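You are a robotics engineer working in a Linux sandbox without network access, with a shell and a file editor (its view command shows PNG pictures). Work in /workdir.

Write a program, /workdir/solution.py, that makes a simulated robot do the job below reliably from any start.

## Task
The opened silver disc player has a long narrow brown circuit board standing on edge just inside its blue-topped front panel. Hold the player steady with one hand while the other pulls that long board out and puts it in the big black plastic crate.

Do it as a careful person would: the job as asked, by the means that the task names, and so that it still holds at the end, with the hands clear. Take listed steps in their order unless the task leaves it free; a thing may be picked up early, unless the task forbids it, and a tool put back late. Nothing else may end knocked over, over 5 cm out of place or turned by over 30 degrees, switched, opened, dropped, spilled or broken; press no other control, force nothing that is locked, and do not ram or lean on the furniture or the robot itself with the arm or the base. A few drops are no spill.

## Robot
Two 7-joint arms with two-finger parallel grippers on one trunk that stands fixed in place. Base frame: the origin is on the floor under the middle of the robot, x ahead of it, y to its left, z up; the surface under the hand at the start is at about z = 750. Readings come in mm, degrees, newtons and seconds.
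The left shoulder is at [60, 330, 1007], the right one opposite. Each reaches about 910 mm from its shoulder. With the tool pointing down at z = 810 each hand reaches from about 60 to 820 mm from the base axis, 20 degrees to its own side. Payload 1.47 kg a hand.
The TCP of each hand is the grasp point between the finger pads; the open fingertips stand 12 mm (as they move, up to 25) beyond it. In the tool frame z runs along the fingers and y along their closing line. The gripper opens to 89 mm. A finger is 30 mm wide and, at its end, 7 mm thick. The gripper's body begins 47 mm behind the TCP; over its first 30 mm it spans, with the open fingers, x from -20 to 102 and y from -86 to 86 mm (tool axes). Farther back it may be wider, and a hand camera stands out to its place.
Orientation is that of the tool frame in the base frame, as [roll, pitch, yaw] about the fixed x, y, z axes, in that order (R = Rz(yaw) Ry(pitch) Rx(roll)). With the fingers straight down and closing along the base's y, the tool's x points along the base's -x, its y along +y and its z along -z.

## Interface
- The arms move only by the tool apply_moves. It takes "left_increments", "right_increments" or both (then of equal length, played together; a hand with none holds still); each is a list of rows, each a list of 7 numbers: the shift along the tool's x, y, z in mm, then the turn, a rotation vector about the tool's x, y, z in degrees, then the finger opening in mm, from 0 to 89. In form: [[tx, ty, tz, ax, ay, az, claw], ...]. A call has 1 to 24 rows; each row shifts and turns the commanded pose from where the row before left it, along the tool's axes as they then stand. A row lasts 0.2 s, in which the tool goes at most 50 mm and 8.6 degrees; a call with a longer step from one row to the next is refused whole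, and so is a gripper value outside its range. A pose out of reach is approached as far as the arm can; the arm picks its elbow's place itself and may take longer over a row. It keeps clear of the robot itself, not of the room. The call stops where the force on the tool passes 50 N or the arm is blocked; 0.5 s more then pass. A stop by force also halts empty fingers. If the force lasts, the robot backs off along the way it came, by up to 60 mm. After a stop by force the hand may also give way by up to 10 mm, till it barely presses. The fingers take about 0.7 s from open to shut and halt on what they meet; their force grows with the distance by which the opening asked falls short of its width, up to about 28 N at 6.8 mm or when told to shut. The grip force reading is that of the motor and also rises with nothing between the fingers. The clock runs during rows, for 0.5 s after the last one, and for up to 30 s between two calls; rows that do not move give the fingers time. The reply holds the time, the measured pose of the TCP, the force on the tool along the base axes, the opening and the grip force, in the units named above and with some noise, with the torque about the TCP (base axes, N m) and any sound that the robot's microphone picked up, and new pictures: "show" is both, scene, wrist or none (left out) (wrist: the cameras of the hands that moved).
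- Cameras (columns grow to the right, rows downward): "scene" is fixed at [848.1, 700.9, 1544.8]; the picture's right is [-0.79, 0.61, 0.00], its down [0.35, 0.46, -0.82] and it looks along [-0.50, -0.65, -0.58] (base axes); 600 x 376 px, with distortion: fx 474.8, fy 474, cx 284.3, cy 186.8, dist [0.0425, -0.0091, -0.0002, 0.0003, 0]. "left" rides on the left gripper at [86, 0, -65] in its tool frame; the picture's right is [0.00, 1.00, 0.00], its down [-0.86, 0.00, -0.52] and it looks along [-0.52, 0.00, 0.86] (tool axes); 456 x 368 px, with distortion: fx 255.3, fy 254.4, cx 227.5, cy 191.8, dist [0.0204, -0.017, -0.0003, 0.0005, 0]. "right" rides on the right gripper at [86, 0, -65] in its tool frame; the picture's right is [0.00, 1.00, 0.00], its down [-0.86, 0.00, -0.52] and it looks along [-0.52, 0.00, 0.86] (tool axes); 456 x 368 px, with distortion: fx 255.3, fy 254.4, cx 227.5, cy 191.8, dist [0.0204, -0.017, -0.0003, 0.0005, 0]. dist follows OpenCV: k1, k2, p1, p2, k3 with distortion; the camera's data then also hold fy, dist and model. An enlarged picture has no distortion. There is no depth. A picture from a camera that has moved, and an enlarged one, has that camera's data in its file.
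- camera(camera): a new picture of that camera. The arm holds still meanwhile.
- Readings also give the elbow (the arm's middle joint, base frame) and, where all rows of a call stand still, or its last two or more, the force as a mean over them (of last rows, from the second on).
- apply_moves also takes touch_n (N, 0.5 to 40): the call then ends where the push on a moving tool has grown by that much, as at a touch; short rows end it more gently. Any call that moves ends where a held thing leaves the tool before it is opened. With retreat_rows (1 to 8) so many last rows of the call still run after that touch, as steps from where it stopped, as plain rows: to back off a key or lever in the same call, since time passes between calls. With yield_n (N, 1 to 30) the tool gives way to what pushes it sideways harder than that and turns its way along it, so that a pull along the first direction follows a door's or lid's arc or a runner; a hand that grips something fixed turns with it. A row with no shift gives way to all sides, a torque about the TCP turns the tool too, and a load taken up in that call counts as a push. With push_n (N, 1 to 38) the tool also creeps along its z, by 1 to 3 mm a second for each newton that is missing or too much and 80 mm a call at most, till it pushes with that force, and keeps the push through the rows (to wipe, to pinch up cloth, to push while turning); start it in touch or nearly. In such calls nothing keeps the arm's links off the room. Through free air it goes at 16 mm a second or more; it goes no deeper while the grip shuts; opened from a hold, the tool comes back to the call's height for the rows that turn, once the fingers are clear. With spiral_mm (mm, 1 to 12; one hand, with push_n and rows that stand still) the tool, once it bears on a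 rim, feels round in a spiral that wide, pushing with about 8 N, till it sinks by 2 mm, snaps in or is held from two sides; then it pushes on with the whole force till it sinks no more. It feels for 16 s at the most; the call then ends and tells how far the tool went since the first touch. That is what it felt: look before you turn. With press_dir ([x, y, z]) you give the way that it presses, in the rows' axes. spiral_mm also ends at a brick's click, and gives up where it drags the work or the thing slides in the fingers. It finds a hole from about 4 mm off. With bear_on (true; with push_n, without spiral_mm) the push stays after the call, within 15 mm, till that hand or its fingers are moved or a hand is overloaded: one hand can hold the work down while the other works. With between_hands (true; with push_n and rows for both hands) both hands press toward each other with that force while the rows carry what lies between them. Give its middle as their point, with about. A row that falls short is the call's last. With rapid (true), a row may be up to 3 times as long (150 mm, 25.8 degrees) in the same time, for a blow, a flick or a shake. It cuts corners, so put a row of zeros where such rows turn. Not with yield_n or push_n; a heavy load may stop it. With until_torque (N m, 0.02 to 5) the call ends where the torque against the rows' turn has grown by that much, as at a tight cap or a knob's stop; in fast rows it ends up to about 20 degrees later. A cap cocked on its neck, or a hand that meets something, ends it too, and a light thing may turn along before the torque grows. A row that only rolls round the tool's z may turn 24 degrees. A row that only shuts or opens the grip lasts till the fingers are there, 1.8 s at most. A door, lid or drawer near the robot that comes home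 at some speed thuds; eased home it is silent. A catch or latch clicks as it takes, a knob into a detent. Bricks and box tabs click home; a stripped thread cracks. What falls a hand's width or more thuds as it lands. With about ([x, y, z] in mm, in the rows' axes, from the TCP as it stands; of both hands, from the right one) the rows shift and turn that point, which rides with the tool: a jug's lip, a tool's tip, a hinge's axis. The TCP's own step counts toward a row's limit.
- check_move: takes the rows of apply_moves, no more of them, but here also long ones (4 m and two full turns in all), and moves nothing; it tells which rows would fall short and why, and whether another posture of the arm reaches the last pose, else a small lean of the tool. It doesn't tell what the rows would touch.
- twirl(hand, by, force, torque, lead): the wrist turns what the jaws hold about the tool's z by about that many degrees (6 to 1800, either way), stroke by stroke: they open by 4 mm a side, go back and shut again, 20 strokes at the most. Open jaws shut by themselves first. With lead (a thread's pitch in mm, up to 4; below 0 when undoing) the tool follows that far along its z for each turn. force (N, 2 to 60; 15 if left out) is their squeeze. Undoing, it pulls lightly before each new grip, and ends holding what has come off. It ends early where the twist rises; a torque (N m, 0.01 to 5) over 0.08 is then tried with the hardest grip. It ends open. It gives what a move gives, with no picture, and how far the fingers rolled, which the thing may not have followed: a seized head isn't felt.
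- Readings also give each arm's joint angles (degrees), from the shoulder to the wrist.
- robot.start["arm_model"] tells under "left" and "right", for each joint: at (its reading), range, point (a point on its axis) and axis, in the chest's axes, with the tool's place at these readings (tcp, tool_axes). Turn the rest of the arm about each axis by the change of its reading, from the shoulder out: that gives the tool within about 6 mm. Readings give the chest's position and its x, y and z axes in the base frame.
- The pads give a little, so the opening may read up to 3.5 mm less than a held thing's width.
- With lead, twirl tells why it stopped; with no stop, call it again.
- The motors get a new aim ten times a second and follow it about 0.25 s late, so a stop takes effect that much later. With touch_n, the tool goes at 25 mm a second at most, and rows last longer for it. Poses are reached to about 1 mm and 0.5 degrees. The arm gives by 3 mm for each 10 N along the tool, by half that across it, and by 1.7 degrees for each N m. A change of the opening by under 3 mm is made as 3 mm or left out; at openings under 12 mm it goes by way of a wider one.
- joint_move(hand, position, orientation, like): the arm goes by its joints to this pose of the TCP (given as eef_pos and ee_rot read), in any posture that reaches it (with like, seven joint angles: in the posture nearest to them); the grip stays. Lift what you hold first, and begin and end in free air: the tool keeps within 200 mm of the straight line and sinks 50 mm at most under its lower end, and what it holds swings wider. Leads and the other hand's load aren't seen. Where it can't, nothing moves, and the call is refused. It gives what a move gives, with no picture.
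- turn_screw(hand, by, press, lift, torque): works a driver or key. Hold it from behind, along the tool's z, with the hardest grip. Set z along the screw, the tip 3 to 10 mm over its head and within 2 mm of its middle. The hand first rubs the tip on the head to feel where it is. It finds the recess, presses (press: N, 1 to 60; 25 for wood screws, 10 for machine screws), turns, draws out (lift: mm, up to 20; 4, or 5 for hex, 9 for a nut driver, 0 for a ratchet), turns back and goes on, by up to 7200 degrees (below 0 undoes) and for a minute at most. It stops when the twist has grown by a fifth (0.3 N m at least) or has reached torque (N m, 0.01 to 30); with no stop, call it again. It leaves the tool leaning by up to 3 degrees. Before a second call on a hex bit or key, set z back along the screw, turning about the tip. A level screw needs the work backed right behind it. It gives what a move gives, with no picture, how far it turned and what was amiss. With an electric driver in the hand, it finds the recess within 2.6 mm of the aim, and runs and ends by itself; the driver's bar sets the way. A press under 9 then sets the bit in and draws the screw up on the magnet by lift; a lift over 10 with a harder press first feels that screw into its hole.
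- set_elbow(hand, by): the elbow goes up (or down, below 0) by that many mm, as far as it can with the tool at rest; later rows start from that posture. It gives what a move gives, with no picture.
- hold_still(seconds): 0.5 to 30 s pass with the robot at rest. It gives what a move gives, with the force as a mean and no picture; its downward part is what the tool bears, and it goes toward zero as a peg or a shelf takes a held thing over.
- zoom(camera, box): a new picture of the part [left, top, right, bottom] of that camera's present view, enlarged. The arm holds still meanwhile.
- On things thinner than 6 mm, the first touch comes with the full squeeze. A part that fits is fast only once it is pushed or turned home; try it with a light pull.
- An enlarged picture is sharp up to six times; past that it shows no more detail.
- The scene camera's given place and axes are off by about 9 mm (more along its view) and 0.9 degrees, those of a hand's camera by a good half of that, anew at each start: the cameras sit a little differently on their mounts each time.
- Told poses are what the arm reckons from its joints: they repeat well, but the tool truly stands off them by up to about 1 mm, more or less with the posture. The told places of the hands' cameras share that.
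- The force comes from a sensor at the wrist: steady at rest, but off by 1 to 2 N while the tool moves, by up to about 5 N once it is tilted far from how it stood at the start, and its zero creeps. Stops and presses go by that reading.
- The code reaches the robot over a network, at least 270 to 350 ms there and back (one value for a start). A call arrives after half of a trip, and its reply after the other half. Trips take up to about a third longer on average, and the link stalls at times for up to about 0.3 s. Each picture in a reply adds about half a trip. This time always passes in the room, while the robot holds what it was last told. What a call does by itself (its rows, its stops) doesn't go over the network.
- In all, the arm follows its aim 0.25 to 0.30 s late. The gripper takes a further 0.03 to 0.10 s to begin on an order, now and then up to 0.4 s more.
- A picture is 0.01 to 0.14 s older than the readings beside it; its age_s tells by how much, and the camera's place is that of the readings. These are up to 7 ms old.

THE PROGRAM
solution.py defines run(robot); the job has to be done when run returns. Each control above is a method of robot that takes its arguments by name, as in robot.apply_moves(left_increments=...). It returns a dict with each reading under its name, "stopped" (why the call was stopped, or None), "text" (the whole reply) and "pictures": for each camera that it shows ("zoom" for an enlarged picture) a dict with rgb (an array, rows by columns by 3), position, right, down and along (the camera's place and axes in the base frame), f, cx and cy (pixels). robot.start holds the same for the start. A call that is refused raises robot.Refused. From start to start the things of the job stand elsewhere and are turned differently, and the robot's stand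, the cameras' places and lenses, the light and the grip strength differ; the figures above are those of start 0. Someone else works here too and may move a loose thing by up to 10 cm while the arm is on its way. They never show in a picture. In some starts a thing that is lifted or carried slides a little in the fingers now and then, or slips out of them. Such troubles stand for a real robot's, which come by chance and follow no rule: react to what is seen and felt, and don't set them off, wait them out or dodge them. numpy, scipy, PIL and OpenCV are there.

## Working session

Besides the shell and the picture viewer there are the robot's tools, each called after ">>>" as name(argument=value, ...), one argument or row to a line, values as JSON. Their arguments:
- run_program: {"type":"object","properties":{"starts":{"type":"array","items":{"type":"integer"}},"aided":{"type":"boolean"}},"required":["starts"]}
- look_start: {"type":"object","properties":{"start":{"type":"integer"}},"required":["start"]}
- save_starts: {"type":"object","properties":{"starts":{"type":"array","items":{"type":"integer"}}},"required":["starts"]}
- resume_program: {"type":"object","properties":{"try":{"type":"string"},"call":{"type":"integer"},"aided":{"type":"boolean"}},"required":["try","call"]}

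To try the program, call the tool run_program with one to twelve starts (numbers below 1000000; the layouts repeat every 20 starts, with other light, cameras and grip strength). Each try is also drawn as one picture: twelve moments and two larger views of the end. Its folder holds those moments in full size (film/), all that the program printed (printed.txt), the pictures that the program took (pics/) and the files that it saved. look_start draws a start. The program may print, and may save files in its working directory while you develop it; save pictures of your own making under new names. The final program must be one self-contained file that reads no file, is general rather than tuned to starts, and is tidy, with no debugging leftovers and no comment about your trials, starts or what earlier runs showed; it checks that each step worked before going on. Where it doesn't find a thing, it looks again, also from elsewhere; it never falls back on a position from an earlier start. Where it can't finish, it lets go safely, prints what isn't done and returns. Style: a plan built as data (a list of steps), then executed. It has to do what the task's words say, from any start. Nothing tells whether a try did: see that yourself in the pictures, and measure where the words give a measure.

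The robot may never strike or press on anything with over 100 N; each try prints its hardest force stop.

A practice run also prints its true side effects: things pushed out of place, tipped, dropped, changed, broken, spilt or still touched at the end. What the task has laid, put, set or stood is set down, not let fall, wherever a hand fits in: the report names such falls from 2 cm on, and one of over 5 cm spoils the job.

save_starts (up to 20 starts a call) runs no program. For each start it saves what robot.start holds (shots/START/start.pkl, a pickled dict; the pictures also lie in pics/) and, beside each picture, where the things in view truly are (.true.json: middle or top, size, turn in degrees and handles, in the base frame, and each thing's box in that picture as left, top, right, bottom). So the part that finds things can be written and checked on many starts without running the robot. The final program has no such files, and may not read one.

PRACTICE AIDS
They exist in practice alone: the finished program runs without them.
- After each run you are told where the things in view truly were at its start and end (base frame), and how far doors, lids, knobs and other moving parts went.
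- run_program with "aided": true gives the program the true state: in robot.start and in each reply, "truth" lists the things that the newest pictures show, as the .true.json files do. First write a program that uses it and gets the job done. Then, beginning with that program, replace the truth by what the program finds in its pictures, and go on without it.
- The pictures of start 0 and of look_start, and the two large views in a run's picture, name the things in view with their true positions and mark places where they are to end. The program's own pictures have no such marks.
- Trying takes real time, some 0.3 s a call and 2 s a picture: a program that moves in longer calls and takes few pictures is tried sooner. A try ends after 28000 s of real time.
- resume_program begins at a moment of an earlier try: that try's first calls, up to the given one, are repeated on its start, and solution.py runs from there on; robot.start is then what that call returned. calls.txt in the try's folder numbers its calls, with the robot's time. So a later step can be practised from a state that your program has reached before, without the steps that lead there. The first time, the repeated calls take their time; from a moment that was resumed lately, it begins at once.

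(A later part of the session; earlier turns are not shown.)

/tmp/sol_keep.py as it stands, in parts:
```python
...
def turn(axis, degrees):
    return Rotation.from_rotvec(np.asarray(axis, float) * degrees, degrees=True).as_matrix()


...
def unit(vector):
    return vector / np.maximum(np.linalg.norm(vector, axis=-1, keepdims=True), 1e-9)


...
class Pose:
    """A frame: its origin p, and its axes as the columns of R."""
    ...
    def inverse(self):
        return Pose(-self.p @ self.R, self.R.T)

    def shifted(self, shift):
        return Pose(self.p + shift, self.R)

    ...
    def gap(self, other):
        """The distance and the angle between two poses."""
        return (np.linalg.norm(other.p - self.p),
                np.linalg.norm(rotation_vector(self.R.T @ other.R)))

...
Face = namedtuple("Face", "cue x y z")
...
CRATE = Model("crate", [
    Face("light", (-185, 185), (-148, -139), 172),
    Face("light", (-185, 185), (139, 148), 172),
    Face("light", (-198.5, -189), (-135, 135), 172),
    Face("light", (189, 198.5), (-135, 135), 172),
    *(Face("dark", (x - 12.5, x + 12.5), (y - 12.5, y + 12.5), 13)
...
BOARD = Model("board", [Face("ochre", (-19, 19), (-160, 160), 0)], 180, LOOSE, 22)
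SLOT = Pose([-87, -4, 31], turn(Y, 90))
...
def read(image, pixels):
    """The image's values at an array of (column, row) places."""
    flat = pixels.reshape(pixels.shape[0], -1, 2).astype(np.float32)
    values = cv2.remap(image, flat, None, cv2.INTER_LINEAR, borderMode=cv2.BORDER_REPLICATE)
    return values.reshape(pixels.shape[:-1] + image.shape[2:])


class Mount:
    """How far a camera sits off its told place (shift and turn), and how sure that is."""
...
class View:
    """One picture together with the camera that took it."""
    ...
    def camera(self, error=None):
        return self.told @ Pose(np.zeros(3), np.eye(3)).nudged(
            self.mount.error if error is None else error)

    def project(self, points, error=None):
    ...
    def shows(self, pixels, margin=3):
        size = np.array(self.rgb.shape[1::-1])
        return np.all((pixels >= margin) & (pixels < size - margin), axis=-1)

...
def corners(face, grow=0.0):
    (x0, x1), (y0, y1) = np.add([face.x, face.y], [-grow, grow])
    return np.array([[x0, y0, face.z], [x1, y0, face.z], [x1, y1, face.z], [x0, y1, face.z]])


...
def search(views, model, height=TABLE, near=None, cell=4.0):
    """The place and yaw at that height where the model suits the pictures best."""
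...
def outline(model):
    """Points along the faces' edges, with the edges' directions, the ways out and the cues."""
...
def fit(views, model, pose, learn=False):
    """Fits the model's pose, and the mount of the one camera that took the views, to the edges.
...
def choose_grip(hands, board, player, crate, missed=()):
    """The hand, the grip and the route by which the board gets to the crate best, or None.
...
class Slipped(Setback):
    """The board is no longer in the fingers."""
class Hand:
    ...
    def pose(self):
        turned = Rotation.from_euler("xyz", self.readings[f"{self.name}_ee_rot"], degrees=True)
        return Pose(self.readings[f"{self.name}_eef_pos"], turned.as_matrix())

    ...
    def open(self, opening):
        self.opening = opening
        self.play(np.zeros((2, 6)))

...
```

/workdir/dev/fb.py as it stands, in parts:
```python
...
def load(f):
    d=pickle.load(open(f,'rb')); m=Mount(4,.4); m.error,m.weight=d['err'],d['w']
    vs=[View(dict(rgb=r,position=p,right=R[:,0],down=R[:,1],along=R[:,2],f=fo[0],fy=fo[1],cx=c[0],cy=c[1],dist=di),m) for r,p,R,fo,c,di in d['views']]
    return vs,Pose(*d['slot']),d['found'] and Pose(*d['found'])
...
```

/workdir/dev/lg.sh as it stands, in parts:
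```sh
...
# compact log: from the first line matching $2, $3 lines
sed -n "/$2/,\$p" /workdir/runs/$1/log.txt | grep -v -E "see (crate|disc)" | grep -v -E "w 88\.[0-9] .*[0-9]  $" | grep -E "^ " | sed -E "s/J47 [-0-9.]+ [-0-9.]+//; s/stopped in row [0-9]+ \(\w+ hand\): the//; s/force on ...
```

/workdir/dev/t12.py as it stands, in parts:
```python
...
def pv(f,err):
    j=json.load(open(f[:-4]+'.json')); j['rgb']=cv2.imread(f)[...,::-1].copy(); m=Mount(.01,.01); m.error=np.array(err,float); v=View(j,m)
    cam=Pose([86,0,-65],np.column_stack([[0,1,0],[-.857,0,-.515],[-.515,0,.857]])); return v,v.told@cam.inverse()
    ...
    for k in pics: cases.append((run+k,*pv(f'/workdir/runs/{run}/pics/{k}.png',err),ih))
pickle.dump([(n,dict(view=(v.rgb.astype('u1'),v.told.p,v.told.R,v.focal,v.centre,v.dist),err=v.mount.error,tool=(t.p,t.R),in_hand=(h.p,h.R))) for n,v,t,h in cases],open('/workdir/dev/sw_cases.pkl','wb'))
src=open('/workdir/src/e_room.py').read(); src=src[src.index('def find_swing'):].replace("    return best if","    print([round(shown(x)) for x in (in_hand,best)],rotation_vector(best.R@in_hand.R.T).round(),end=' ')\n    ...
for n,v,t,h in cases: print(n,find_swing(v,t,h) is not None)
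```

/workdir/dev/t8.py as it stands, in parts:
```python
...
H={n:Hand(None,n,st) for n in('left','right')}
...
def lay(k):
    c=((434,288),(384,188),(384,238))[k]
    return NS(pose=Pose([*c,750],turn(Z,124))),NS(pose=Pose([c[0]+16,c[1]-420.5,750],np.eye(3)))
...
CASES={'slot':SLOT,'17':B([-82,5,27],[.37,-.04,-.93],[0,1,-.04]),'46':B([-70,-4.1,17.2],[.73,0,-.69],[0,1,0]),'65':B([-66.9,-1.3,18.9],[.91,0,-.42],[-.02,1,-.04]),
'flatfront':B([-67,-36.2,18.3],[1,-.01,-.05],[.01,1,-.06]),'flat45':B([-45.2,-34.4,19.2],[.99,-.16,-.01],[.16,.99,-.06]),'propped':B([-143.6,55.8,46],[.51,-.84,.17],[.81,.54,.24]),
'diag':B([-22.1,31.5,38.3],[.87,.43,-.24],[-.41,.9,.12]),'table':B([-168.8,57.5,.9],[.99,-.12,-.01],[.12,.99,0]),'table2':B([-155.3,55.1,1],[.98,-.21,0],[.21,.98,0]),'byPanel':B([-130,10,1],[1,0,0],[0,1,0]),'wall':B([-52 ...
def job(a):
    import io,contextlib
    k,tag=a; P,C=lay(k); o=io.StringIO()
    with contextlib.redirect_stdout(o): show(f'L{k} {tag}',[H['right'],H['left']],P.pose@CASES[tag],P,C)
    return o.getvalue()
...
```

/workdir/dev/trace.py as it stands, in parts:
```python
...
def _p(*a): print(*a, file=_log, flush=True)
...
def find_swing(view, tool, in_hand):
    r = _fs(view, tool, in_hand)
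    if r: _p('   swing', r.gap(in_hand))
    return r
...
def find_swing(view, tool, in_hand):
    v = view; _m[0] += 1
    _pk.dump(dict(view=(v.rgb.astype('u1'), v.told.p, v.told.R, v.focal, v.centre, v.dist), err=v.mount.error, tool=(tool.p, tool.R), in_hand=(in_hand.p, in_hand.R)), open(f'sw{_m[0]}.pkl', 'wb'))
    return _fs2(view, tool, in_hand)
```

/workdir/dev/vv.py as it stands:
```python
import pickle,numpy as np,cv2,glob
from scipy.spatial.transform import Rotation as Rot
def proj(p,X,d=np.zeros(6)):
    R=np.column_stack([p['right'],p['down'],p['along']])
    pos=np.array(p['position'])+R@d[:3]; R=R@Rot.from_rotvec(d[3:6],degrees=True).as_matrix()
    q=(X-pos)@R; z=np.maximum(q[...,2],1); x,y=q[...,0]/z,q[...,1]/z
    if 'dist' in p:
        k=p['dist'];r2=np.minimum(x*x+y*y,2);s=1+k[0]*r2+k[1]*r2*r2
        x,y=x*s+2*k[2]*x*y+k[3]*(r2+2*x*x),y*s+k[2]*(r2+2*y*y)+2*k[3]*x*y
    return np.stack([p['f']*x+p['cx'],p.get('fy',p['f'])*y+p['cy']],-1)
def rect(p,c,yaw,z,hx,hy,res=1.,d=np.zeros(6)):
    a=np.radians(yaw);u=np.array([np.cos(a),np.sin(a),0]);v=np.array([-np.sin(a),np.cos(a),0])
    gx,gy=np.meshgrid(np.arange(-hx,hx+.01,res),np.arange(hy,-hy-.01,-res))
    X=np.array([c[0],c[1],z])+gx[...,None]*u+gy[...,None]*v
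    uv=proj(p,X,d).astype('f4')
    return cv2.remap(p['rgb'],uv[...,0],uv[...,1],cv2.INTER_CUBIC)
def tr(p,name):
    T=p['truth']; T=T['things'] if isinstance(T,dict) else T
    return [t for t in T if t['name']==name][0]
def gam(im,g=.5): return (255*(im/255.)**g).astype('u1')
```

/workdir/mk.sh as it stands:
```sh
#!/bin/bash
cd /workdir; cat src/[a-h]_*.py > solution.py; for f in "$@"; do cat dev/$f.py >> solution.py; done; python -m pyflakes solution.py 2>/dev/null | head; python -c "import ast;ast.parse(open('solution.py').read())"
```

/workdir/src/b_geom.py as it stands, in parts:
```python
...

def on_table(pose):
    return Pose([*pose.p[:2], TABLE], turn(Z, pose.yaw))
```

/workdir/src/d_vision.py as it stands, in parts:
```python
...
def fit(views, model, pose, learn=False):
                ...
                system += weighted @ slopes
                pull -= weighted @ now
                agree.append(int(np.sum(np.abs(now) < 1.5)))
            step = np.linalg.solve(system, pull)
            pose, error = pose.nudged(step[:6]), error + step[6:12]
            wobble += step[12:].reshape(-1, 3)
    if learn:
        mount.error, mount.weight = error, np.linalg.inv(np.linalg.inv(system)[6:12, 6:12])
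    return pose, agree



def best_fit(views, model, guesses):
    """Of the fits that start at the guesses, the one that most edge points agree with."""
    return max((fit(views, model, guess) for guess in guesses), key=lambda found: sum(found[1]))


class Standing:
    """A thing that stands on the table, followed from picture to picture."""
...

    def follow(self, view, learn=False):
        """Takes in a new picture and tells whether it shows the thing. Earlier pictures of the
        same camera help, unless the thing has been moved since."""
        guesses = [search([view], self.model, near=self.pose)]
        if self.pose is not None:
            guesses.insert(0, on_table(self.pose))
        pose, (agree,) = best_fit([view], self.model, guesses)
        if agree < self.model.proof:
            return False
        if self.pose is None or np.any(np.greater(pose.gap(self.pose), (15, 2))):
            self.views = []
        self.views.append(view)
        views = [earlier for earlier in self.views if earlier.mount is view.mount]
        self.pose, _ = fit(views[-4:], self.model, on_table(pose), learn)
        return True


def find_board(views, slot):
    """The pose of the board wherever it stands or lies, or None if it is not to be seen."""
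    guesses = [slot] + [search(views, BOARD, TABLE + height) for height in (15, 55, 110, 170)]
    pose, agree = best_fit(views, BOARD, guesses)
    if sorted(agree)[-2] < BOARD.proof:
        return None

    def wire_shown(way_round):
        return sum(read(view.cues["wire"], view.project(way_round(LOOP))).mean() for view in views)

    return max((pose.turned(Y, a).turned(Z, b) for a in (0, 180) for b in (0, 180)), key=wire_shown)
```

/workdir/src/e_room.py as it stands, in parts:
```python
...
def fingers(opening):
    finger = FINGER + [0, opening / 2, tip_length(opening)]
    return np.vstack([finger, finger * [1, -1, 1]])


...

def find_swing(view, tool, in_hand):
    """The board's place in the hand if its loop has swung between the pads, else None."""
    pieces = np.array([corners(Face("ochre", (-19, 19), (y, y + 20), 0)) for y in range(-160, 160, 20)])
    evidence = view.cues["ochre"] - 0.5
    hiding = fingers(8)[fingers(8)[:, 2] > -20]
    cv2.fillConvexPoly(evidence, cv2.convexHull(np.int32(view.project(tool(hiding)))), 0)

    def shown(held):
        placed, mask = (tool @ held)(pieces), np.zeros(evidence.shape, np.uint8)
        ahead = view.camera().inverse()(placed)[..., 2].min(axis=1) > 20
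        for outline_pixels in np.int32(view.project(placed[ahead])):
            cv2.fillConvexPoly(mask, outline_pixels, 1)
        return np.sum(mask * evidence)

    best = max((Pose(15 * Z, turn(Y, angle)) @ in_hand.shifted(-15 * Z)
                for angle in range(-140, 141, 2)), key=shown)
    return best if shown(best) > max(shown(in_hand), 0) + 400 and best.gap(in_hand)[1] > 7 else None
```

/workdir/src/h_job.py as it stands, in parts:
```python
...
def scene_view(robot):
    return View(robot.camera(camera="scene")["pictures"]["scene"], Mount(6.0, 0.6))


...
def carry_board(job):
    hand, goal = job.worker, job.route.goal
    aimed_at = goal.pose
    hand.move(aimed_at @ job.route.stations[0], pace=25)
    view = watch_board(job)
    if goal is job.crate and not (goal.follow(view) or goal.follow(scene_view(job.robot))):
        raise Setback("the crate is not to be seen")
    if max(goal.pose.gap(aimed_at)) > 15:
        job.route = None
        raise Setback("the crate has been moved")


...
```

```bash
cd /workdir && cat > dev/t13.py <<'E'
import sys; A=sys.argv[1:]; sys.argv=sys.argv[:1]
__name__='x'; exec(open('/workdir/dev/t8.py').read())
import glob, json
def mk(d):
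    rgb,p,R,f,c,dist=d['view']; m=Mount(.01,.01); m.error=d['err']
    return View(dict(rgb=rgb,position=p,right=R[:,0],down=R[:,1],along=R[:,2],f=f[0],fy=f[1],cx=c[0],cy=c[1],dist=dist),m),Pose(*d['tool']),Pose(*d['in_hand'])
cases=[]
for a in A:
    if a=='old': cases+=pickle.load(open('/workdir/dev/sw_cases.pkl','rb'))
    else: cases+=[(f[14:-4],pickle.load(open(f,'rb'))) for f in sorted(glob.glob(f'/workdir/runs/{a}/sw*.pkl'))]
ims=[]
for n,d in cases:
    v,tool,ih=mk(d); t=time.time(); print(n,end=' ')
    try: r=find_swing(v,tool,ih)
    except Setback as e: r=None; print(e,end=' ')
    print(r and (round(r.gap(ih)[1]), 'far end dz',round((tool@r)([0,160,0])[2]-(tool@ih)([0,160,0])[2])),round(time.time()-t,2))
    im=gam(v.rgb,.7)
    for h,c in ((ih,(0,255,0)),(r,(255,0,0))):
        if h:
            for u in v.project((tool@h)(outline(BOARD)[0])): cv2.circle(im,tuple(np.int32(u+.5)),2,c,-1)
    ims.append(cv2.resize(im,(342,276)))
while len(ims)%4: ims.append(ims[0]*0)
cv2.imwrite('/workdir/dev/m.png',np.vstack([np.hstack(ims[i:i+4]) for i in range(0,len(ims),4)])[...,::-1])
E
cat dev/load.py; for r in 025_start2 025_start6; do grep -n -A14 "^lift" runs/$r/log.txt | grep -E "^[0-9]+.   [ 0-9]+\.[0-9] r|lift|carry" | cut -c1-90 | tail -12; ls runs/$r/pics | grep png | tr '\n' ' '; done
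```

```text
import sys,time; sys.path.insert(0,'/workdir/dev')
for f in 'a_head b_geom c_models d_vision e_room f_plan g_hand'.split(): exec(open(f'/workdir/src/{f}.py').read())
from vv import *
56-   104.6 r 12  [ 445.3  179.5 1012.4] [179.9  -8.8  44.1] F [-0.1  0.   0.2] w 88.8 J47
83:lift the board
84-   157.4 r 9  [ 508.7  234.5 1026.3] [-175.6  -21.3   86.4] F [-0.2  0.1 -0.6] w 4.1 J4
85-carry the board
86-   161.4 r 14  [ 537.4 -100.4 1026.1] [-172.1  -34.    78.3] F [-0.4  0.4 -0.4] w 4.1 J
89-   163.8 r 1  [ 538.3 -103.  1012.1] [-171.5  -34.3   76.9] F [-0.5 -0.2 -0.2] w 4.1 J4
90-   170.0 r 5 {'touch_n': 4} [ 511.2 -120.1  893.8] [-171.9  -34.    77.1] F [-0.4 -0.3 
91-   172.5 r 4 {'touch_n': 2.5} [ 511.5 -120.4  859.4] [-171.9  -33.8   77.3] F [-0.1 -0.
92-   174.4 r 3 {'touch_n': 6} [ 513.  -119.4  844.1] [-171.7  -33.7   77.5] F [2.3 0.3 1.
93-   175.8 r 2  [ 510.9 -119.7  843.2] [-171.9  -34.4   77.1] F [-0.4  0.   0.3] w 30.0 J
94-   177.4 r 4  [ 511.8 -134.4  864. ] [-172.   -34.4   77.1] F [-0.5 -0.1  0.4] w 30.0 J
95-   179.4 r 6  [ 511.6 -133.7  989.6] [-171.9  -34.3   77.1] F [-0.2  0.  -0.3] w 30.0 J
000_left.png 000_right.png 000_scene.png 001_scene.png 002_left.png 003_right.png 009_right.png 013_left.png 017_left.png 020_left.png 028_right.png 030_right.png 033_right.png 055_right.png 057_right.png 060_right.png 061_right.png 067_right.png 069_right.png 072_right.png 082_right.png 084_right.png 096_right.png 098_right.png 100_right.png 101_right.png 56-   110.8 r 12  [ 454.8  189.2 1012.4] [-179.9   -8.8   44.3] F [ 0.2 -0.2  0.1] w 88.4 
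83:lift the board
84-   165.4 r 9  [ 510.9  235.8 1025.4] [-175.2  -21.6   81.9] F [-0.1 -0.1 -0.6] w 3.9 J4
85-carry the board
86-   169.7 r 14  [ 538.8 -102.3 1026.5] [-171.5  -34.4   77.2] F [-0.4  0.  -0.7] w 3.9 J
89-   172.3 r 1  [ 540.2 -104.9 1011.1] [-171.7  -34.5   75.5] F [-0.2 -0.6 -0.6] w 3.9 J4
90-   178.8 r 5 {'touch_n': 4} [ 510.9 -129.2  894.2] [-171.7  -34.    76. ] F [-0.3 -0.4 
91-   181.6 r 4 {'touch_n': 2.5} [ 512.3 -129.1  857.6] [-171.6  -33.9   76.1] F [1.5 0.  
92-   184.7 r 3 {'touch_n': 6} [ 512.8 -129.9  812. ] [-170.5  -33.5   76.1] F [ 3.8 -0.2 
93-   187.2 r 2  [ 512.8 -130.1  811.7] [-169.9  -33.2   76. ] F [-1.  -0.7 -0.1] w 29.9 J
94-   188.9 r 4  [ 510.7 -143.6  832.1] [-171.6  -34.4   76. ] F [ 0.  -0.4 -0.2] w 29.9 J
95-   191.7 r 9  [ 511.  -143.9  989.7] [-171.6  -34.4   75.9] F [-0.3 -0.4 -0.3] w 29.9 J
000_left.png 000_right.png 000_scene.png 001_scene.png 002_left.png 003_right.png 009_right.png 013_left.png 017_left.png 020_left.png 028_right.png 031_right.png 034_right.png 056_right.png 059_right.png 061_right.png 062_right.png 069_right.png 071_right.png 074_right.png 084_right.png 086_right.png 098_right.png 100_right.png 103_right.png 104_right.png 
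```

```bash
cd /workdir && python - <<'E'
s=open('src/e_room.py').read()
i=s.index('def find_swing')
s=s[:i]+'''def find_swing(view, tool, in_hand):
    """None while the picture shows the board where it was gripped. Else its new place in the
    hand: its loop may have swung between the pads, and its far end may have sunk."""
    pieces = np.array([corners(Face("ochre", (-19, 19), (y, y + 20), 0)) for y in range(-160, 160, 20)])
    evidence = view.cues["ochre"] - 0.5
    hiding = fingers(8)[fingers(8)[:, 2] > -20]
    cv2.fillConvexPoly(evidence, cv2.convexHull(np.int32(view.project(tool(hiding)))), 0)
    sinking = unit(np.cross(tool.R[2], in_hand.R[:, 1]))

    def swung(swing, sag):
        return Pose(15 * Z, turn(sinking, sag) @ turn(Y, swing)) @ in_hand.shifted(-15 * Z)

    def shown(angles):
        placed, mask = (tool @ swung(*angles))(pieces), np.zeros(evidence.shape, np.uint8)
        ahead = view.camera().inverse()(placed)[..., 2].min(axis=1) > 20
        for piece in np.int32(view.project(placed[ahead])):
            cv2.fillConvexPoly(mask, piece, 1)
        return np.sum(mask * evidence) - 8 * np.abs(angles).sum()

    coarse = max(itertools.product(range(-140, 141, 4), range(0, 41, 4)), key=shown)
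    best = max(itertools.product(*(range(angle - 3, angle + 4) for angle in coarse)), key=shown)
    print(round(shown((0, 0))), round(shown(best)), best, end=' ')
    if shown(best) < 200:
        raise Slipped("the board is not to be seen in the fingers")
    moved = shown(best) > shown((0, 0)) + 400 and swung(*best).gap(in_hand)[1] > 7
    return swung(*best) if moved else None
'''
open('src/e_room.py','w').write(s)
s=open('dev/t12.py').read()
s=s[:s.index('pickle.dump')]+'''P,C=lay(2); g46=choose_grip([H['right']],P.pose@CASES['46'],P,C)[1]; g0=choose_grip([H['right']],P.pose@SLOT,P,C)[1]
for k in ('025_start2/pics/082','025_start2/pics/084','025_start6/pics/084','025_start6/pics/086'): cases.append((k,*pv(f'/workdir/runs/{k}_right.png',[0]*6),g46.in_hand))
pickle.dump([(n,dict(view=(v.rgb.astype('u1'),v.told.p,v.told.R,v.focal,v.centre,v.dist),err=v.mount.error,tool=(t.p,t.R),in_hand=(h.p,h.R))) for n,v,t,h in cases],open('/workdir/dev/sw_cases.pkl','wb'))
'''
open('dev/t12.py','w').write(s)
E
python dev/t12.py; python dev/t13.py old
```

```text
029_start5116_left -2579 2019 (-11, 22) (22, 'far end dz', -101) 0.17
029_start5118_left -5745 -550 (31, 36) the board is not to be seen in the fingers None 0.17
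029_start5123_left -5717 -496 (32, 35) the board is not to be seen in the fingers None 0.18
027_start5149_left 3917 4049 (-1, 2) None 0.18
027_start5151_left 2782 3549 (-6, 2) None 0.17
025_start2/pics/082 -357 1687 (22, 3) (24, 'far end dz', -97) 0.17
025_start2/pics/084 -333 1551 (21, 6) (25, 'far end dz', -104) 0.17
025_start6/pics/084 -446 1353 (17, 11) (25, 'far end dz', -123) 0.17
025_start6/pics/086 -446 1370 (21, 10) (28, 'far end dz', -124) 0.17
```

View /workdir/dev/m.png

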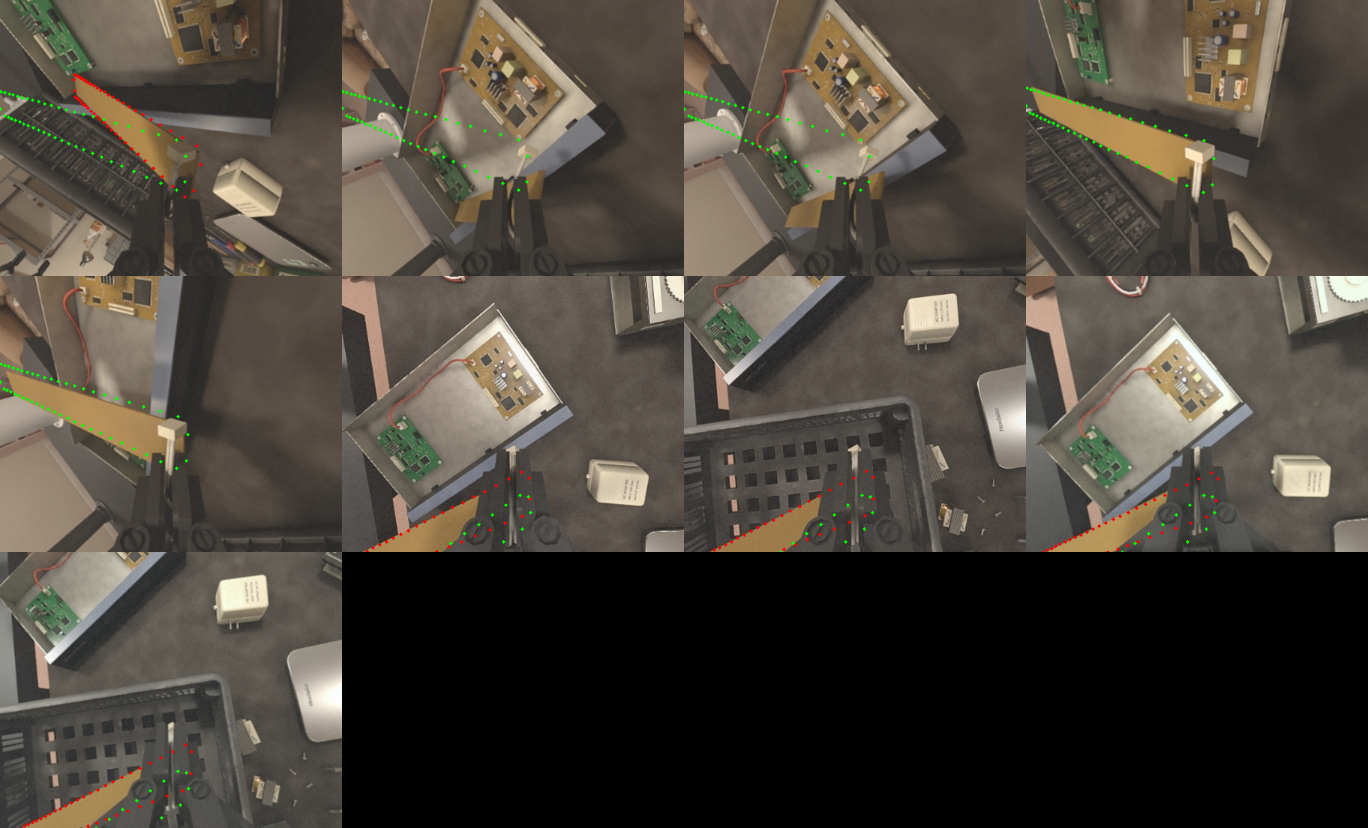

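```bash
cd /workdir && python - <<'E'
s=open('src/e_room.py').read()
i=s.index('        return np.sum(mask * evidence) - 8')
s=s[:i]+'''        return np.sum(mask * evidence) - 8 * abs(angles[1])

    coarse = max(itertools.product(range(-140, 141, 4), range(0, 41, 4)), key=shown)
    best = max(itertools.product(*(range(angle - 3, angle + 4) for angle in coarse)), key=shown)
    if shown(best) > max(shown((0, 0)), 0) + 400:
        return swung(*best) if swung(*best).gap(in_hand)[1] > 7 else None
    if shown((0, 0)) < -1500:
        raise Slipped("the board is not to be seen in the fingers")
    return None
'''
open('src/e_room.py','w').write(s)
s=open('dev/t13.py').read()
s=s.replace("cases=[]\n","src=open('/workdir/src/e_room.py').read(); exec(src[src.index('def find_swing'):].replace('    if shown(best) >','    print(round(shown((0,0))),round(shown(best)),best,end=\" \")\\n    if shown(best) >'))\ncases=[]\n")
open('dev/t13.py','w').write(s)
E
python dev/t13.py old; ./mk.sh trace drop seed res
```

```text
029_start5116_left -2579 2107 (-11, 22) (22, 'far end dz', -101) 0.2
029_start5118_left -5745 0 (-143, 0) the board is not to be seen in the fingers None 0.18
029_start5123_left -5717 0 (-143, 0) the board is not to be seen in the fingers None 0.18
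027_start5149_left 3917 4065 (-3, 3) None 0.2
027_start5151_left 2782 3597 (-6, 2) None 0.18
025_start2/pics/082 -357 1863 (22, 3) (24, 'far end dz', -97) 0.2
025_start2/pics/084 -333 1731 (23, 1) (24, 'far end dz', -83) 0.17
025_start6/pics/084 -446 1508 (20, 7) (25, 'far end dz', -112) 0.17
025_start6/pics/086 -446 1538 (21, 10) (28, 'far end dz', -124) 0.17
```

>>> resume_program(
  try="022_start5",
  call=52,
  aided=true,
)

```text
start 5: the program ran to its end; ended at 335 s after 88 calls; force stops 0; side effects: none; picture: runs/030_start5/film.png
truly, at the start (base frame, mm): opened disc player middle [384.0, 188.0, 778.0], turned 124.0 degrees; long front panel board middle [433.0, 130.0, 781.0], turned 124.0 degrees; plastic crate middle [400.0, -233.0, 835.0], turned 180.0 degrees; white loom plug middle [278.0, 177.0, 770.0], turned 124.0 degrees; red wiring loom middle [334.0, 249.0, 772.0]; green logic board middle [281.0, 126.0, 766.0], turned 124.0 degrees; power supply board middle [474.0, 260.0, 772.0], turned 124.0 degrees
truly, at the end (base frame, mm): opened disc player middle [384.0, 189.0, 778.0], turned 124.0 degrees; long front panel board middle [395.0, -221.0, 775.0], turned -123.0 degrees; plastic crate middle [400.0, -232.0, 835.0], turned 180.0 degrees; tied cable bundle middle [390.0, 480.0, 756.0], turned 115.0 degrees; adapter cover middle [530.0, -510.0, 787.0], turned 102.0 degrees; wall adapter middle [525.0, -519.0, 761.0], turned 102.0 degrees; dusty circuit board middle [390.0, -690.0, 757.0], turned 87.0 degrees; fan rotor middle [550.0, -650.0, 763.0], turned to 0.0 degrees (shut 0.0, open 360.0); cooling fan middle [550.0, -650.0, 762.0], turned 90.0 degrees; red wiring loom middle [334.0, 249.0,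 772.0]
truly, parts that move: fan rotor turns from 0 (shut) to 360 (open) degrees: 0 at the start, 0 to 0 on the way, 0 at the end
Could not prep: resumed.
Could not see the board in the crate: it lies elsewhere.
Could not see the board in the crate: it lies elsewhere.
Done: the board lies in the crate.
```

>>> resume_program(
  try="022_start6",
  call=35,
  aided=true,
)

```text
start 6: the program ran to its end; ended at 286 s after 77 calls; force stops 0; side effects: none; picture: runs/031_start6/film.png
truly, at the start (base frame, mm): opened disc player middle [384.0, 238.0, 778.0], turned 124.0 degrees; long front panel board middle [433.0, 180.0, 781.0], turned 124.0 degrees; plastic crate middle [400.0, -183.0, 835.0], turned 180.0 degrees
truly, at the end (base frame, mm): opened disc player middle [383.0, 239.0, 778.0], turned 124.0 degrees; long front panel board middle [382.0, -185.0, 775.0], turned 85.0 degrees; plastic crate middle [400.0, -182.0, 835.0], turned -180.0 degrees; tied cable bundle middle [390.0, 530.0, 756.0], turned 115.0 degrees; adapter cover middle [530.0, -460.0, 787.0], turned 102.0 degrees; dusty circuit board middle [390.0, -640.0, 757.0], turned 87.0 degrees; wall adapter middle [525.0, -469.0, 761.0], turned 102.0 degrees; red wiring loom middle [334.0, 299.0, 772.0]; fan rotor middle [550.0, -600.0, 763.0], turned to 0.0 degrees (shut 0.0, open 360.0); cooling fan middle [550.0, -600.0, 762.0], turned 90.0 degrees; power supply board middle [473.0, 311.0, 772.0], turned 124.0 degrees
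truly, parts that move: fan rotor turns from 0 (shut) to 360 (open) degrees: 0 at the start, 0 to 0 on the way, 0 at the end
Could not prep: resumed.
Could not see the board in the crate: it lies elsewhere.
Could not grip the board: there is no way to take the board from where it is.
Could not see the board in the crate: it lies elsewhere.
Could not carry the board: the crate has been moved.
Done: the board lies in the crate.
```

```bash
cd /workdir && f(){ sed -n "/$2/,\$p" runs/$1/log.txt | grep -v -E "w 88\.[0-9] .*[0-9]  $" | sed -E "s/J47 [-0-9.]+ [-0-9.]+//; s/stopped in row [0-9]+ \(\w+ hand\): the//; s/force on the tool changed.*/T/; s/ +/ /g; s/\[ /[/g; s/array//" | cut -c1-150 | head -$3; }; f 030_start5 "^grip the" 30; echo; f 031_start6 "^find the board" 75
```

```text
grip the board
 see disc player True (([383.3, 188.3, 750.3]), 124.4) 7 [-0.1 -2. 6.4 -0.1 0.7 0.4]
 202.1 l 3 [578.6 247.8 850.3] [-149.5 11.2 116. ] F [-1.1 0. -1.2] w 14.3 
 204.8 l 2 {'touch_n': 3} [559.6 230.5 812.7] [-149. 11.5 116.1] F [-1. 0.3 -1.6] w 14.3 
 208.3 l 12 {'yield_n': 1} [560.3 231.6 812.8] [-150. 12.3 113.7] F [-0.7 0.7 -1.5] w 4.8 ['heard: pop']
 grip left 119 [561.1 230.7 818.2] 14 disc player
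pull the board out
 210.0 l 4 [560.3 230.9 818.5] [-150.2 12.2 113.6] F [-1.4 0.8 -2.5] w 4.8 
 211.7 l 4 [560.8 231.7 825.1] [-149.6 12.2 113.7] F [-1.4 0.5 -2.2] w 4.8 
 214.6 l 10 [558.7 232.8 891.4] [-150. 12.5 113.7] F [-1.5 0.4 -2.2] w 4.8 
lift the board
 216.1 l 3 [558.4 232.8 923.3] [-150. 12.5 113.7] F [-1.4 0.4 -2.2] w 4.8 
carry the board
 220.6 l 14 [509.2 64. 893.2] [-142.9 -13.2 42.1] F [-0.6 1. -0.6] w 4.8 
set the board down
 222.5 l 1 [507.3 64.4 878.7] [-143. -13.2 41.7] F [-1.2 1.2 -0.8] w 4.8 
 224.1 l 2 {'touch_n': 4} [508.5 63.5 863.6] [-142.9 -12.5 41.6] F [-0.9 1.1 -0.7] w 4.8 
 226.4 l 2 {'touch_n': 2.5} [507.7 64.1 837.7] [-142.8 -12.5 41.6] F [-1.2 1.6 -1.5] w 4.8 T
 227.9 l 2 [508.4 63.3 838.1] [-142.9 -12.5 41.6] F [-0.6 1.4 -0.4] w 24.1 
 229.7 l 4 [514.3 49.5 857.5] [-142.9 -12.5 41.6] F [-0.9 1.4 -0.3] w 24.1 
 231.8 l 6 [498.8 58.9 990. ] [-142.9 -12.5 41.6] F [-1.1 1.4 -0.5] w 24.1 
let go
find the board again
 see disc player True (([383.4, 188.3, 750. ]), 124.3) 8 
 see crate False (([399.3, -234.5, 749.8]), 0.2) 1 
 board [377.9 175.1 805.1] in player [-7.8 12.1 55.1] x [0.35, -0.94, -0.05] y [0.94, 0.35, -0.02] [52, 52, 50]
 T opened d [384.0, 189.0, 778.0] 124.0 0
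 TRUE [381.0, 173.0, 817.0] 124.0 90 est [381.4 174.3 815.6] 87
 T power su [473.0, 261.0, 772.0] 124.0 0
 T green lo [280.0, 128.0, 766.0] 124.0 0

find the board again
 see disc player True (([382.7, 237.9, 749.5]), 124.3) 3 
 see crate False (([399.1, -186.6, 749.3]), 0.1) 1 
 board [393. 182.2 787.9] in player [-51.8 22.9 38.5] x [1.0, 0.02, -0.04] y [-0.02, 1.0, 0.02] [44, 48, 50]
 T opened d [383.0, 239.0, 778.0] 124.0 0
 TRUE [398.0, 184.0, 800.0] 34.0 90 est [395.2 185.5 798.3] 88
 T power su [473.0, 311.0, 772.0] 124.0 0
 T green lo [280.0, 177.0, 766.0] 124.0 0
move the hands clear
see the board in the crate
 !! Setback('it lies elsewhere')
share the work between the hands
measure where the board is
 see disc player True (([382.9, 238.6, 749.4]), 124.2) 4 
 see disc player True (([383.2, 239.1, 749.4]), 124.1) 5 
grip the board
 !! Setback('there is no way to take the board from where it is')
 grip right 329 [415.3 202.9 799.6] 45 crate
let go
find the board again
 see disc player True (([383.3, 239.2, 749.4]), 124.1) 6 
 see crate False (([399.1, -186.6, 749.3]), 0.1) 1 
 board [392.8 182.6 787.2] in player [-52.2 23.9 37.8] x [1.0, 0.03, -0.05] y [-0.03, 1.0, 0.02] [51, 48, 50]
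 T opened d [383.0, 239.0, 778.0] 124.0 0
 TRUE [398.0, 184.0, 800.0] 34.0 90 est [394.9 185.9 797.6] 87
 T power su [473.0, 311.0, 772.0] 124.0 0
 T green lo [280.0, 177.0, 766.0] 124.0 0
move the hands clear
see the board in the crate
 !! Setback('it lies elsewhere')
share the work between the hands
measure where the board is
 see disc player True (([383.5, 239.3, 749.4]), 124.1) 7 
 see disc player True (([383.1, 239.3, 749.4]), 124.1) 8 
grip the board
 see disc player True (([382.8, 239.1, 749.4]), 124.3) 9 [-0.4 -1.4 -8.9 -0. 0.2 -0.1]
 215.7 r 3 [433.1 232.5 842.8] [162.8 1.1 35.7] F [-0.2 0.1 0.4] w 44.7 
 218.4 r 2 {'touch_n': 3} [440.5 220. 799.2] [162.8 1. 35.7] F [-0.1 0.2 0.2] w 44.7 
 220.4 r 4 [440.6 220. 799.7] [162.8 1. 35.7] F [-0.2 0. 0.1] w 36.9 
 grip right 319 [439.9 220.6 790.5] 45 crate
pull the board out
 222.1 r 4 [440.5 219.9 804.8] [162.8 0.9 35.7] F [0.1 0.3 -0.1] w 36.9 
 223.8 r 4 [440.7 219.8 811.5] [162.8 0.9 35.7] F [0. 0. -0.3] w 36.9 
 226.8 r 10 [435.5 214.1 878.3] [162.8 0.9 35.7] F [0.2 0.2 -0.1] w 36.9 
lift the board
 229.1 r 7 [417.2 186.9 990.3] [162.5 1.2 35.7] F [0.1 0.2 -0.4] w 36.9 
carry the board
 234.1 r 17 [446.9 -214.4 990. ] [174.5 0.2 -30.6] F [0. 0.1 -0.3] w 36.9 
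 see crate False (([399.1, -186.6, 749.3]), 0.1) 1 
 see crate True (([382.8, -184.1, 749.5]), 0.0) 1 
 !! Setback('the crate has been moved')
choose a route
lift the board
 240.2 r 3 [446.7 -214.5 992.8] [174.5 0.1 -30.5] F [-0.1 -0.2 -0.3] w 36.9 
carry the board
 241.9 r 1 [430.4 -211.7 991.7] [174.6 0.1 -30.5] F [-0.1 -0.3 -0.4] w 36.4 
 see crate False (([382.8, -184.1, 749.5]), 0.0) 1 
 see crate True (([382.8, -184. , 749.5]), 0.0) 2 
set the board down
 245.8 r 1 [430.2 -211.9 976.6] [174.5 0.2 -30.5] F [-0.1 0.1 -0.6] w 36.4 
 250.6 r 3 {'touch_n': 4} [430.5 -211.2 881. ] [174.6 -0.3 -30.5] F [-0.2 0. -0.6] w 36.4 
 255.6 r 4 {'touch_n': 2.5} [431.1 -211.8 788.7] [174.6 -0.2 -30.5] F [-1.3 -0.6 1.6] w 36.4 T
 257.4 r 2 [430.7 -211.5 788.6] [174.5 0.2 -30.5] F [0. -0.4 0. ] w 55.1 
 259.1 r 4 [432.2 -210. 813.7] [174.6 0.2 -30.4] F [-0.1 0.1 0. ] w 55.1 
 261.9 r 9 [431.3 -209.6 990. ] [174.6 0. -30.9] F [-0.1 0. -0.3] w 55.1 
let go
find the board again
 see disc player False (([382.8, 239.1, 749.4]), 124.3) 9 
 see crate True (([400. , -179.7, 747.9]), 0.0) 1 
 board [378.2 -181.9 762.8] in player [-345.1 241.3 13.3] x [0.42, -0.91, -0.02] y [0.91, 0.42, 0.0] [52, 51, 51]
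 T opened d [383.0, 239.0, 778.0] 124.0 0
 TRUE [382.0, -185.0, 775.0] 85.0 90 est [381.8 -182.7 773.2] 89
 T green lo [280.0, 177.0, 766.0] 124.0 0
 T power su [473.0, 311.0, 772.0] 124.0 0
move the hands clear
```

```bash
cd /workdir && ls runs/031_start6/pics | grep png | tail -12 | tr '\n' ' '; cat > dev/t14.py <<'E'
import sys; A=sys.argv[1:]; sys.argv=sys.argv[:1]
__name__='x'; exec(open('/workdir/dev/t8.py').read())
import json
ims=[]
for a in A:
    k,f=a.split(':'); f=f'/workdir/runs/{f}.png'; j=json.load(open(f[:-4]+'.json')); j['rgb']=cv2.imread(f)[...,::-1].copy(); v=View(j,Mount(4,.4))
    C=lay(int(k))[1].pose; p,(ag,)=fit([v],CRATE,C); s=search([v],CRATE,near=C); p2,(ag2,)=fit([v],CRATE,s)
    wrong=[fit([v],CRATE,C.shifted(d))[1][0] for d in ([42.6,0,0],[0,48.4,0],[21,24,0],[-42.6,0,0],[0,-48.4,0])]
    print(a,p.p,ag,'search',p2.p,ag2,'wrong',wrong,'visible',v.shows(v.project(C(outline(CRATE)[0]))).sum())
    im=gam(v.rgb,.6)
    for u in v.project(p(outline(CRATE)[0])): cv2.circle(im,tuple(np.int32(u+.5)),1,(0,255,0),-1)
    ims.append(im)
cv2.imwrite('/workdir/dev/m.png',np.hstack(ims[:3])[...,::-1])
E
```

```text
104_right.png 107_right.png 116_right.png 118_right.png 119_scene.png 121_right.png 123_right.png 124_scene.png 135_right.png 138_right.png 140_right.png 141_right.png 
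```

```bash
cd /workdir && ls runs/030_start5/pics | grep png | tail -7 | tr '\n' ' '; python dev/t14.py 2:031_start6/pics/118_right 2:031_start6/pics/123_right 2:025_start2/pics/084_right 2:025_start6/pics/086_right 2:031_start6/pics/135_right
```

```text
144_right.png 153_right.png 156_right.png 166_right.png 168_right.png 170_right.png 171_right.png 2:031_start6/pics/118_right [ 393. -183.  750.] 121 search [ 393. -183.  750.] 121 wrong [108, 120, 32, 108, 78] visible 394
2:031_start6/pics/123_right [ 393. -184.  750.] 118 search [ 436. -183.  750.] 105 wrong [105, 124, 31, 107, 52] visible 390
2:025_start2/pics/084_right [ 405. -183.  750.] 203 search [ 405. -183.  750.] 203 wrong [174, 181, 27, 167, 115] visible 344
2:025_start6/pics/086_right [ 401. -183.  749.] 209 search [ 441. -183.  749.] 179 wrong [179, 181, 28, 171, 120] visible 336
2:031_start6/pics/135_right [ 400. -183.  749.] 278 search [ 441. -183.  749.] 258 wrong [258, 212, 22, 243, 219] visible 379
```

View /workdir/dev/m.png

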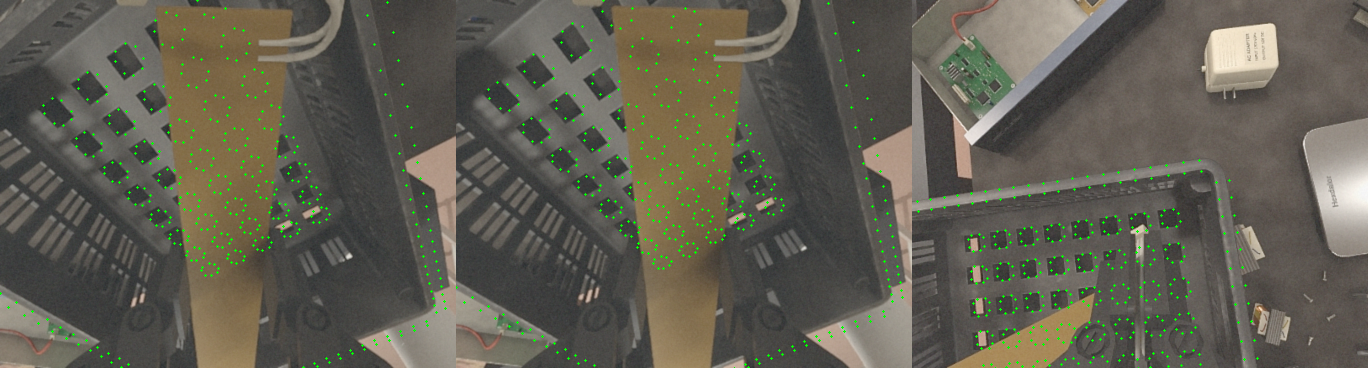

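```bash
cd /workdir && python - <<'E'
s=open('src/d_vision.py').read()
s=s.replace('''        self.pose, _ = fit(views[-4:], self.model, on_table(pose), learn)
        return True
''','''        self.pose, _ = fit(views[-4:], self.model, on_table(pose), learn)
        return True

    def still_there(self, view):
        """Whether a picture that shows only a part of the thing has it where it was."""
        pose, (agree,) = fit([view], self.model, on_table(self.pose))
        return agree >= self.model.proof / 2 and max(pose.gap(self.pose)) < 12
''').replace("    return pose, agree\n\n\n\n","    return pose, agree\n\n\n")
open('src/d_vision.py','w').write(s)
s=open('src/h_job.py').read()
s=s.replace('''    if goal is job.crate and not (goal.follow(view) or goal.follow(scene_view(job.robot))):
''','''    if goal is job.player or goal.still_there(view):
        return
    if not (goal.follow(view) or goal.follow(scene_view(job.robot))):
''')
open('src/h_job.py','w').write(s)
s=open('src/b_geom.py').read()
s=s.replace("\n\n\n\ndef on_table","\n\n\ndef on_table")
open('src/b_geom.py','w').write(s)
E
cat >> dev/trace.py <<'E'
_st = Standing.still_there
def _tst(s, v):
    r = _st(s, v); p, ag = fit([v], s.model, on_table(s.pose)); _p('   still', r, s.pose.p, p.p, ag); return r
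Standing.still_there = _tst
E
python dev/t8.py slot 46; for r in runs/02[0-9]_* runs/03*; do [ -f $r/log.txt ] && grep -m4 "see crate" $r/log.txt | grep True | tail -1 | sed -E "s/ +/ /g; s/^/${r#runs/}/" ; done | cut -c1-90
```

```text
L0 slot left m166 loop tilt25 bite99 bend2.1 roll0 op14 room1.9 st481 tw99 | crate tw-48 st444 lean12 17 4s
L1 slot right m166 loop tilt25 bite99 bend2.1 roll0 op14 room1.9 st599 tw46 | crate tw75 st463 lean12 17 4s
L2 slot right m166 loop tilt25 bite99 bend2.1 roll0 op14 room1.9 st634 tw43 | crate tw69 st467 lean12 17 3s
L0 46 left m158 loop tilt25 bite99 bend2.1 roll47 op21 room1.9 st477 tw99 | crate tw-48 st446 lean12 17 6s
L1 46 right m158 loop tilt25 bite99 bend2.1 roll47 op21 room1.9 st599 tw45 | crate tw76 st462 lean12 17 6s
L2 46 right m158 loop tilt25 bite99 bend2.1 roll47 op21 room1.9 st634 tw42 | crate tw69 st466 lean12 17 6s

020_start0 see crate True (array([ 452. , -129.6, 749.5]), 0.7) 4 
020_start1 see crate True (array([ 402.3, -230.8, 749.3]), 1.4) 4 
020_start14 see crate True (array([ 401.5, -181.6, 749.7]), 1.4) 3 
020_start18 see crate True (array([ 400.7, -181.9, 749.7]), 1.2) 3 
021_start0 see crate True (array([ 452.2, -129.5, 749.5]), 0.8) 4 
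022_start2 see crate True (array([ 402.2, -181.1, 750.2]), 1.1) 4 
022_start3 see crate True (array([ 401.6, -231.1, 750.2]), 1.1) 3 
022_start4 see crate True (array([ 399.6, -180. , 750.4]), 1.0) 2 
022_start5 see crate True (array([ 401.5, -231.3, 749.8]), 1.2) 4 
022_start6 see crate True (array([ 401.3, -180.7, 749.4]), 1.3) 3 
022_start7 see crate True (array([ 400.6, -231.8, 750.1]), 1.2) 3 
025_start2 see crate True (array([ 402. , -181.3, 750.2]), 1.2) 4 
025_start3 see crate True (array([ 401.5, -231.1, 750.2]), 1.1) 3 
025_start5 see crate True (array([ 401.8, -231.2, 749.8]), 1.1) 4 
025_start6 see crate True (array([ 401. , -180.8, 749.3]), 1.2) 3 
027_start5 see crate True (array([ 399.7, -234.4, 749.8]), 0.2) 1 
029_start5 see crate True (array([ 399.4, -234.5, 749.8]), 0.2) 1 
030_start5 see crate True (array([ 399.3, -234.5, 749.8]), 0.2) 1 
031_start6 see crate True (array([ 399.1, -186.6, 749.3]), 0.1) 1 
```

```bash
cd /workdir && for r in 025_start2 025_start3 020_start0 030_start5; do echo $r; grep "see crate" runs/$r/log.txt | sed -E "s/ +/ /g" | cut -c1-90; done; python - <<'E'
import json,glob
for s in (0,1,2):
    for f in sorted(glob.glob(f'/workdir/shots/{s}/pics/*scene.true.json')):
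        d=json.load(open(f)); T=d['things'] if isinstance(d,dict) else d
        print([t for t in T if 'crate' in t['name']])
E
```

```text
025_start2
 see crate True (array([ 407.3, -185. , 750. ]), -0.3) 1 
 see crate True (array([ 395.1, -182.6, 750.1]), -0.2) 2 
 see crate True (array([ 397.3, -183.4, 750.1]), 0.2) 3 
 see crate True (array([ 402. , -181.3, 750.2]), 1.2) 4 
 see crate False (array([ 402. , -181.3, 750.2]), 1.2) 4 
 see crate True (array([ 400.8, -180.9, 749.1]), 0.2) 5 
 see crate True (array([ 398.6, -180.7, 749.5]), -0.1) 6 
025_start3
 see crate True (array([ 379.2, -225.4, 749.6]), 1.0) 1 
 see crate True (array([ 405.2, -233. , 749.5]), -0.6) 1 
 see crate True (array([ 400.2, -228.2, 750.2]), 0.3) 2 
 see crate True (array([ 401.5, -231.1, 750.2]), 1.1) 3 
 see crate False (array([ 401.5, -231.1, 750.2]), 1.1) 3 
 see crate True (array([ 400.6, -230. , 749. ]), 0.0) 4 
 see crate True (array([ 400.7, -230.3, 748.6]), 0.0) 5 
020_start0
 see crate True (array([ 450.6, -138.8, 749.8]), 0.6) 1 
 see crate True (array([ 456.5, -133. , 749.6]), -0.2) 2 
 see crate True (array([ 450.9, -141.1, 749.8]), -0.3) 3 
 see crate True (array([ 452. , -129.6, 749.5]), 0.7) 4 
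030_start5
 see crate True (array([ 380.6, -245. , 749.4]), -0.1) 1 
 see crate False (array([ 380.6, -245. , 749.4]), -0.1) 1 
 see crate False (array([ 380.6, -245. , 749.4]), -0.1) 1 
 see crate True (array([ 399.3, -234.5, 749.8]), 0.2) 1 
 see crate False (array([ 399.3, -234.5, 749.8]), 0.2) 1 
 see crate False (array([ 399.3, -234.5, 749.8]), 0.2) 1 
 see crate True (array([ 398.8, -230.8, 748.1]), -0.0) 2 
 see crate True (array([ 399.6, -231. , 747.8]), -0.2) 3 
[{'name': 'plastic crate', 'centre': [450.0, -132.0, 835.0], 'size': [400.0, 300.0, 170.0], 'yaw': -180.0, 'tilt': 0, 'foot_top_z': [750.0, 920.0], 'handles': [[645.0, -132.0, 905.0], [255.0, -132.0, 905.0]], 'box': [96, 142, 311, 318]}]
[{'name': 'plastic crate', 'centre': [400.0, -233.0, 835.0], 'size': [400.0, 300.0, 170.0], 'yaw': 180.0, 'tilt': 0, 'foot_top_z': [750.0, 920.0], 'handles': [[595.0, -233.0, 905.0], [205.0, -233.0, 905.0]], 'box': [95, 148, 294, 343]}]
[{'name': 'plastic crate', 'centre': [400.0, -182.0, 835.0], 'size': [400.0, 300.0, 170.0], 'yaw': -180.0, 'tilt': 0, 'foot_top_z': [750.0, 920.0], 'handles': [[595.0, -182.0, 905.0], [205.0, -182.0, 905.0]], 'box': [67, 116, 288, 344]}]
```

```bash
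cd /workdir && python - <<'E'
s=open('src/d_vision.py').read()
a=s.index('    def follow(self, view'); b=s.index('def find_board')
s=s[:a]+'''    def follow(self, view, learn=False):
        """Takes in a new picture and tells whether it shows the thing."""
        guesses = [search([view], self.model, near=self.pose)]
        if self.pose is not None:
            guesses.insert(0, on_table(self.pose))
        pose, (agree,) = best_fit([view], self.model, guesses)
        if agree < self.model.proof:
            return False
        self.refine(pose, view, learn)
        return True

    def still_there(self, view):
        """Takes in a picture that may show only a part of the thing, if it has it where it was."""
        pose, (agree,) = fit([view], self.model, on_table(self.pose))
        if agree < self.model.proof / 2 or max(pose.gap(self.pose)) > 12:
            return False
        self.refine(pose, view)
        return True

    def refine(self, pose, view, learn=False):
        """Earlier pictures of the same camera help, unless the thing has been moved since."""
        if self.pose is None or np.any(np.greater(pose.gap(self.pose), (15, 2))):
            self.views = []
        self.views.append(view)
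        views = [earlier for earlier in self.views if earlier.mount is view.mount]
        self.pose, _ = fit(views[-4:], self.model, on_table(pose), learn)


'''+s[b:]
open('src/d_vision.py','w').write(s)
E
./mk.sh trace
```

```text
(no output)
```

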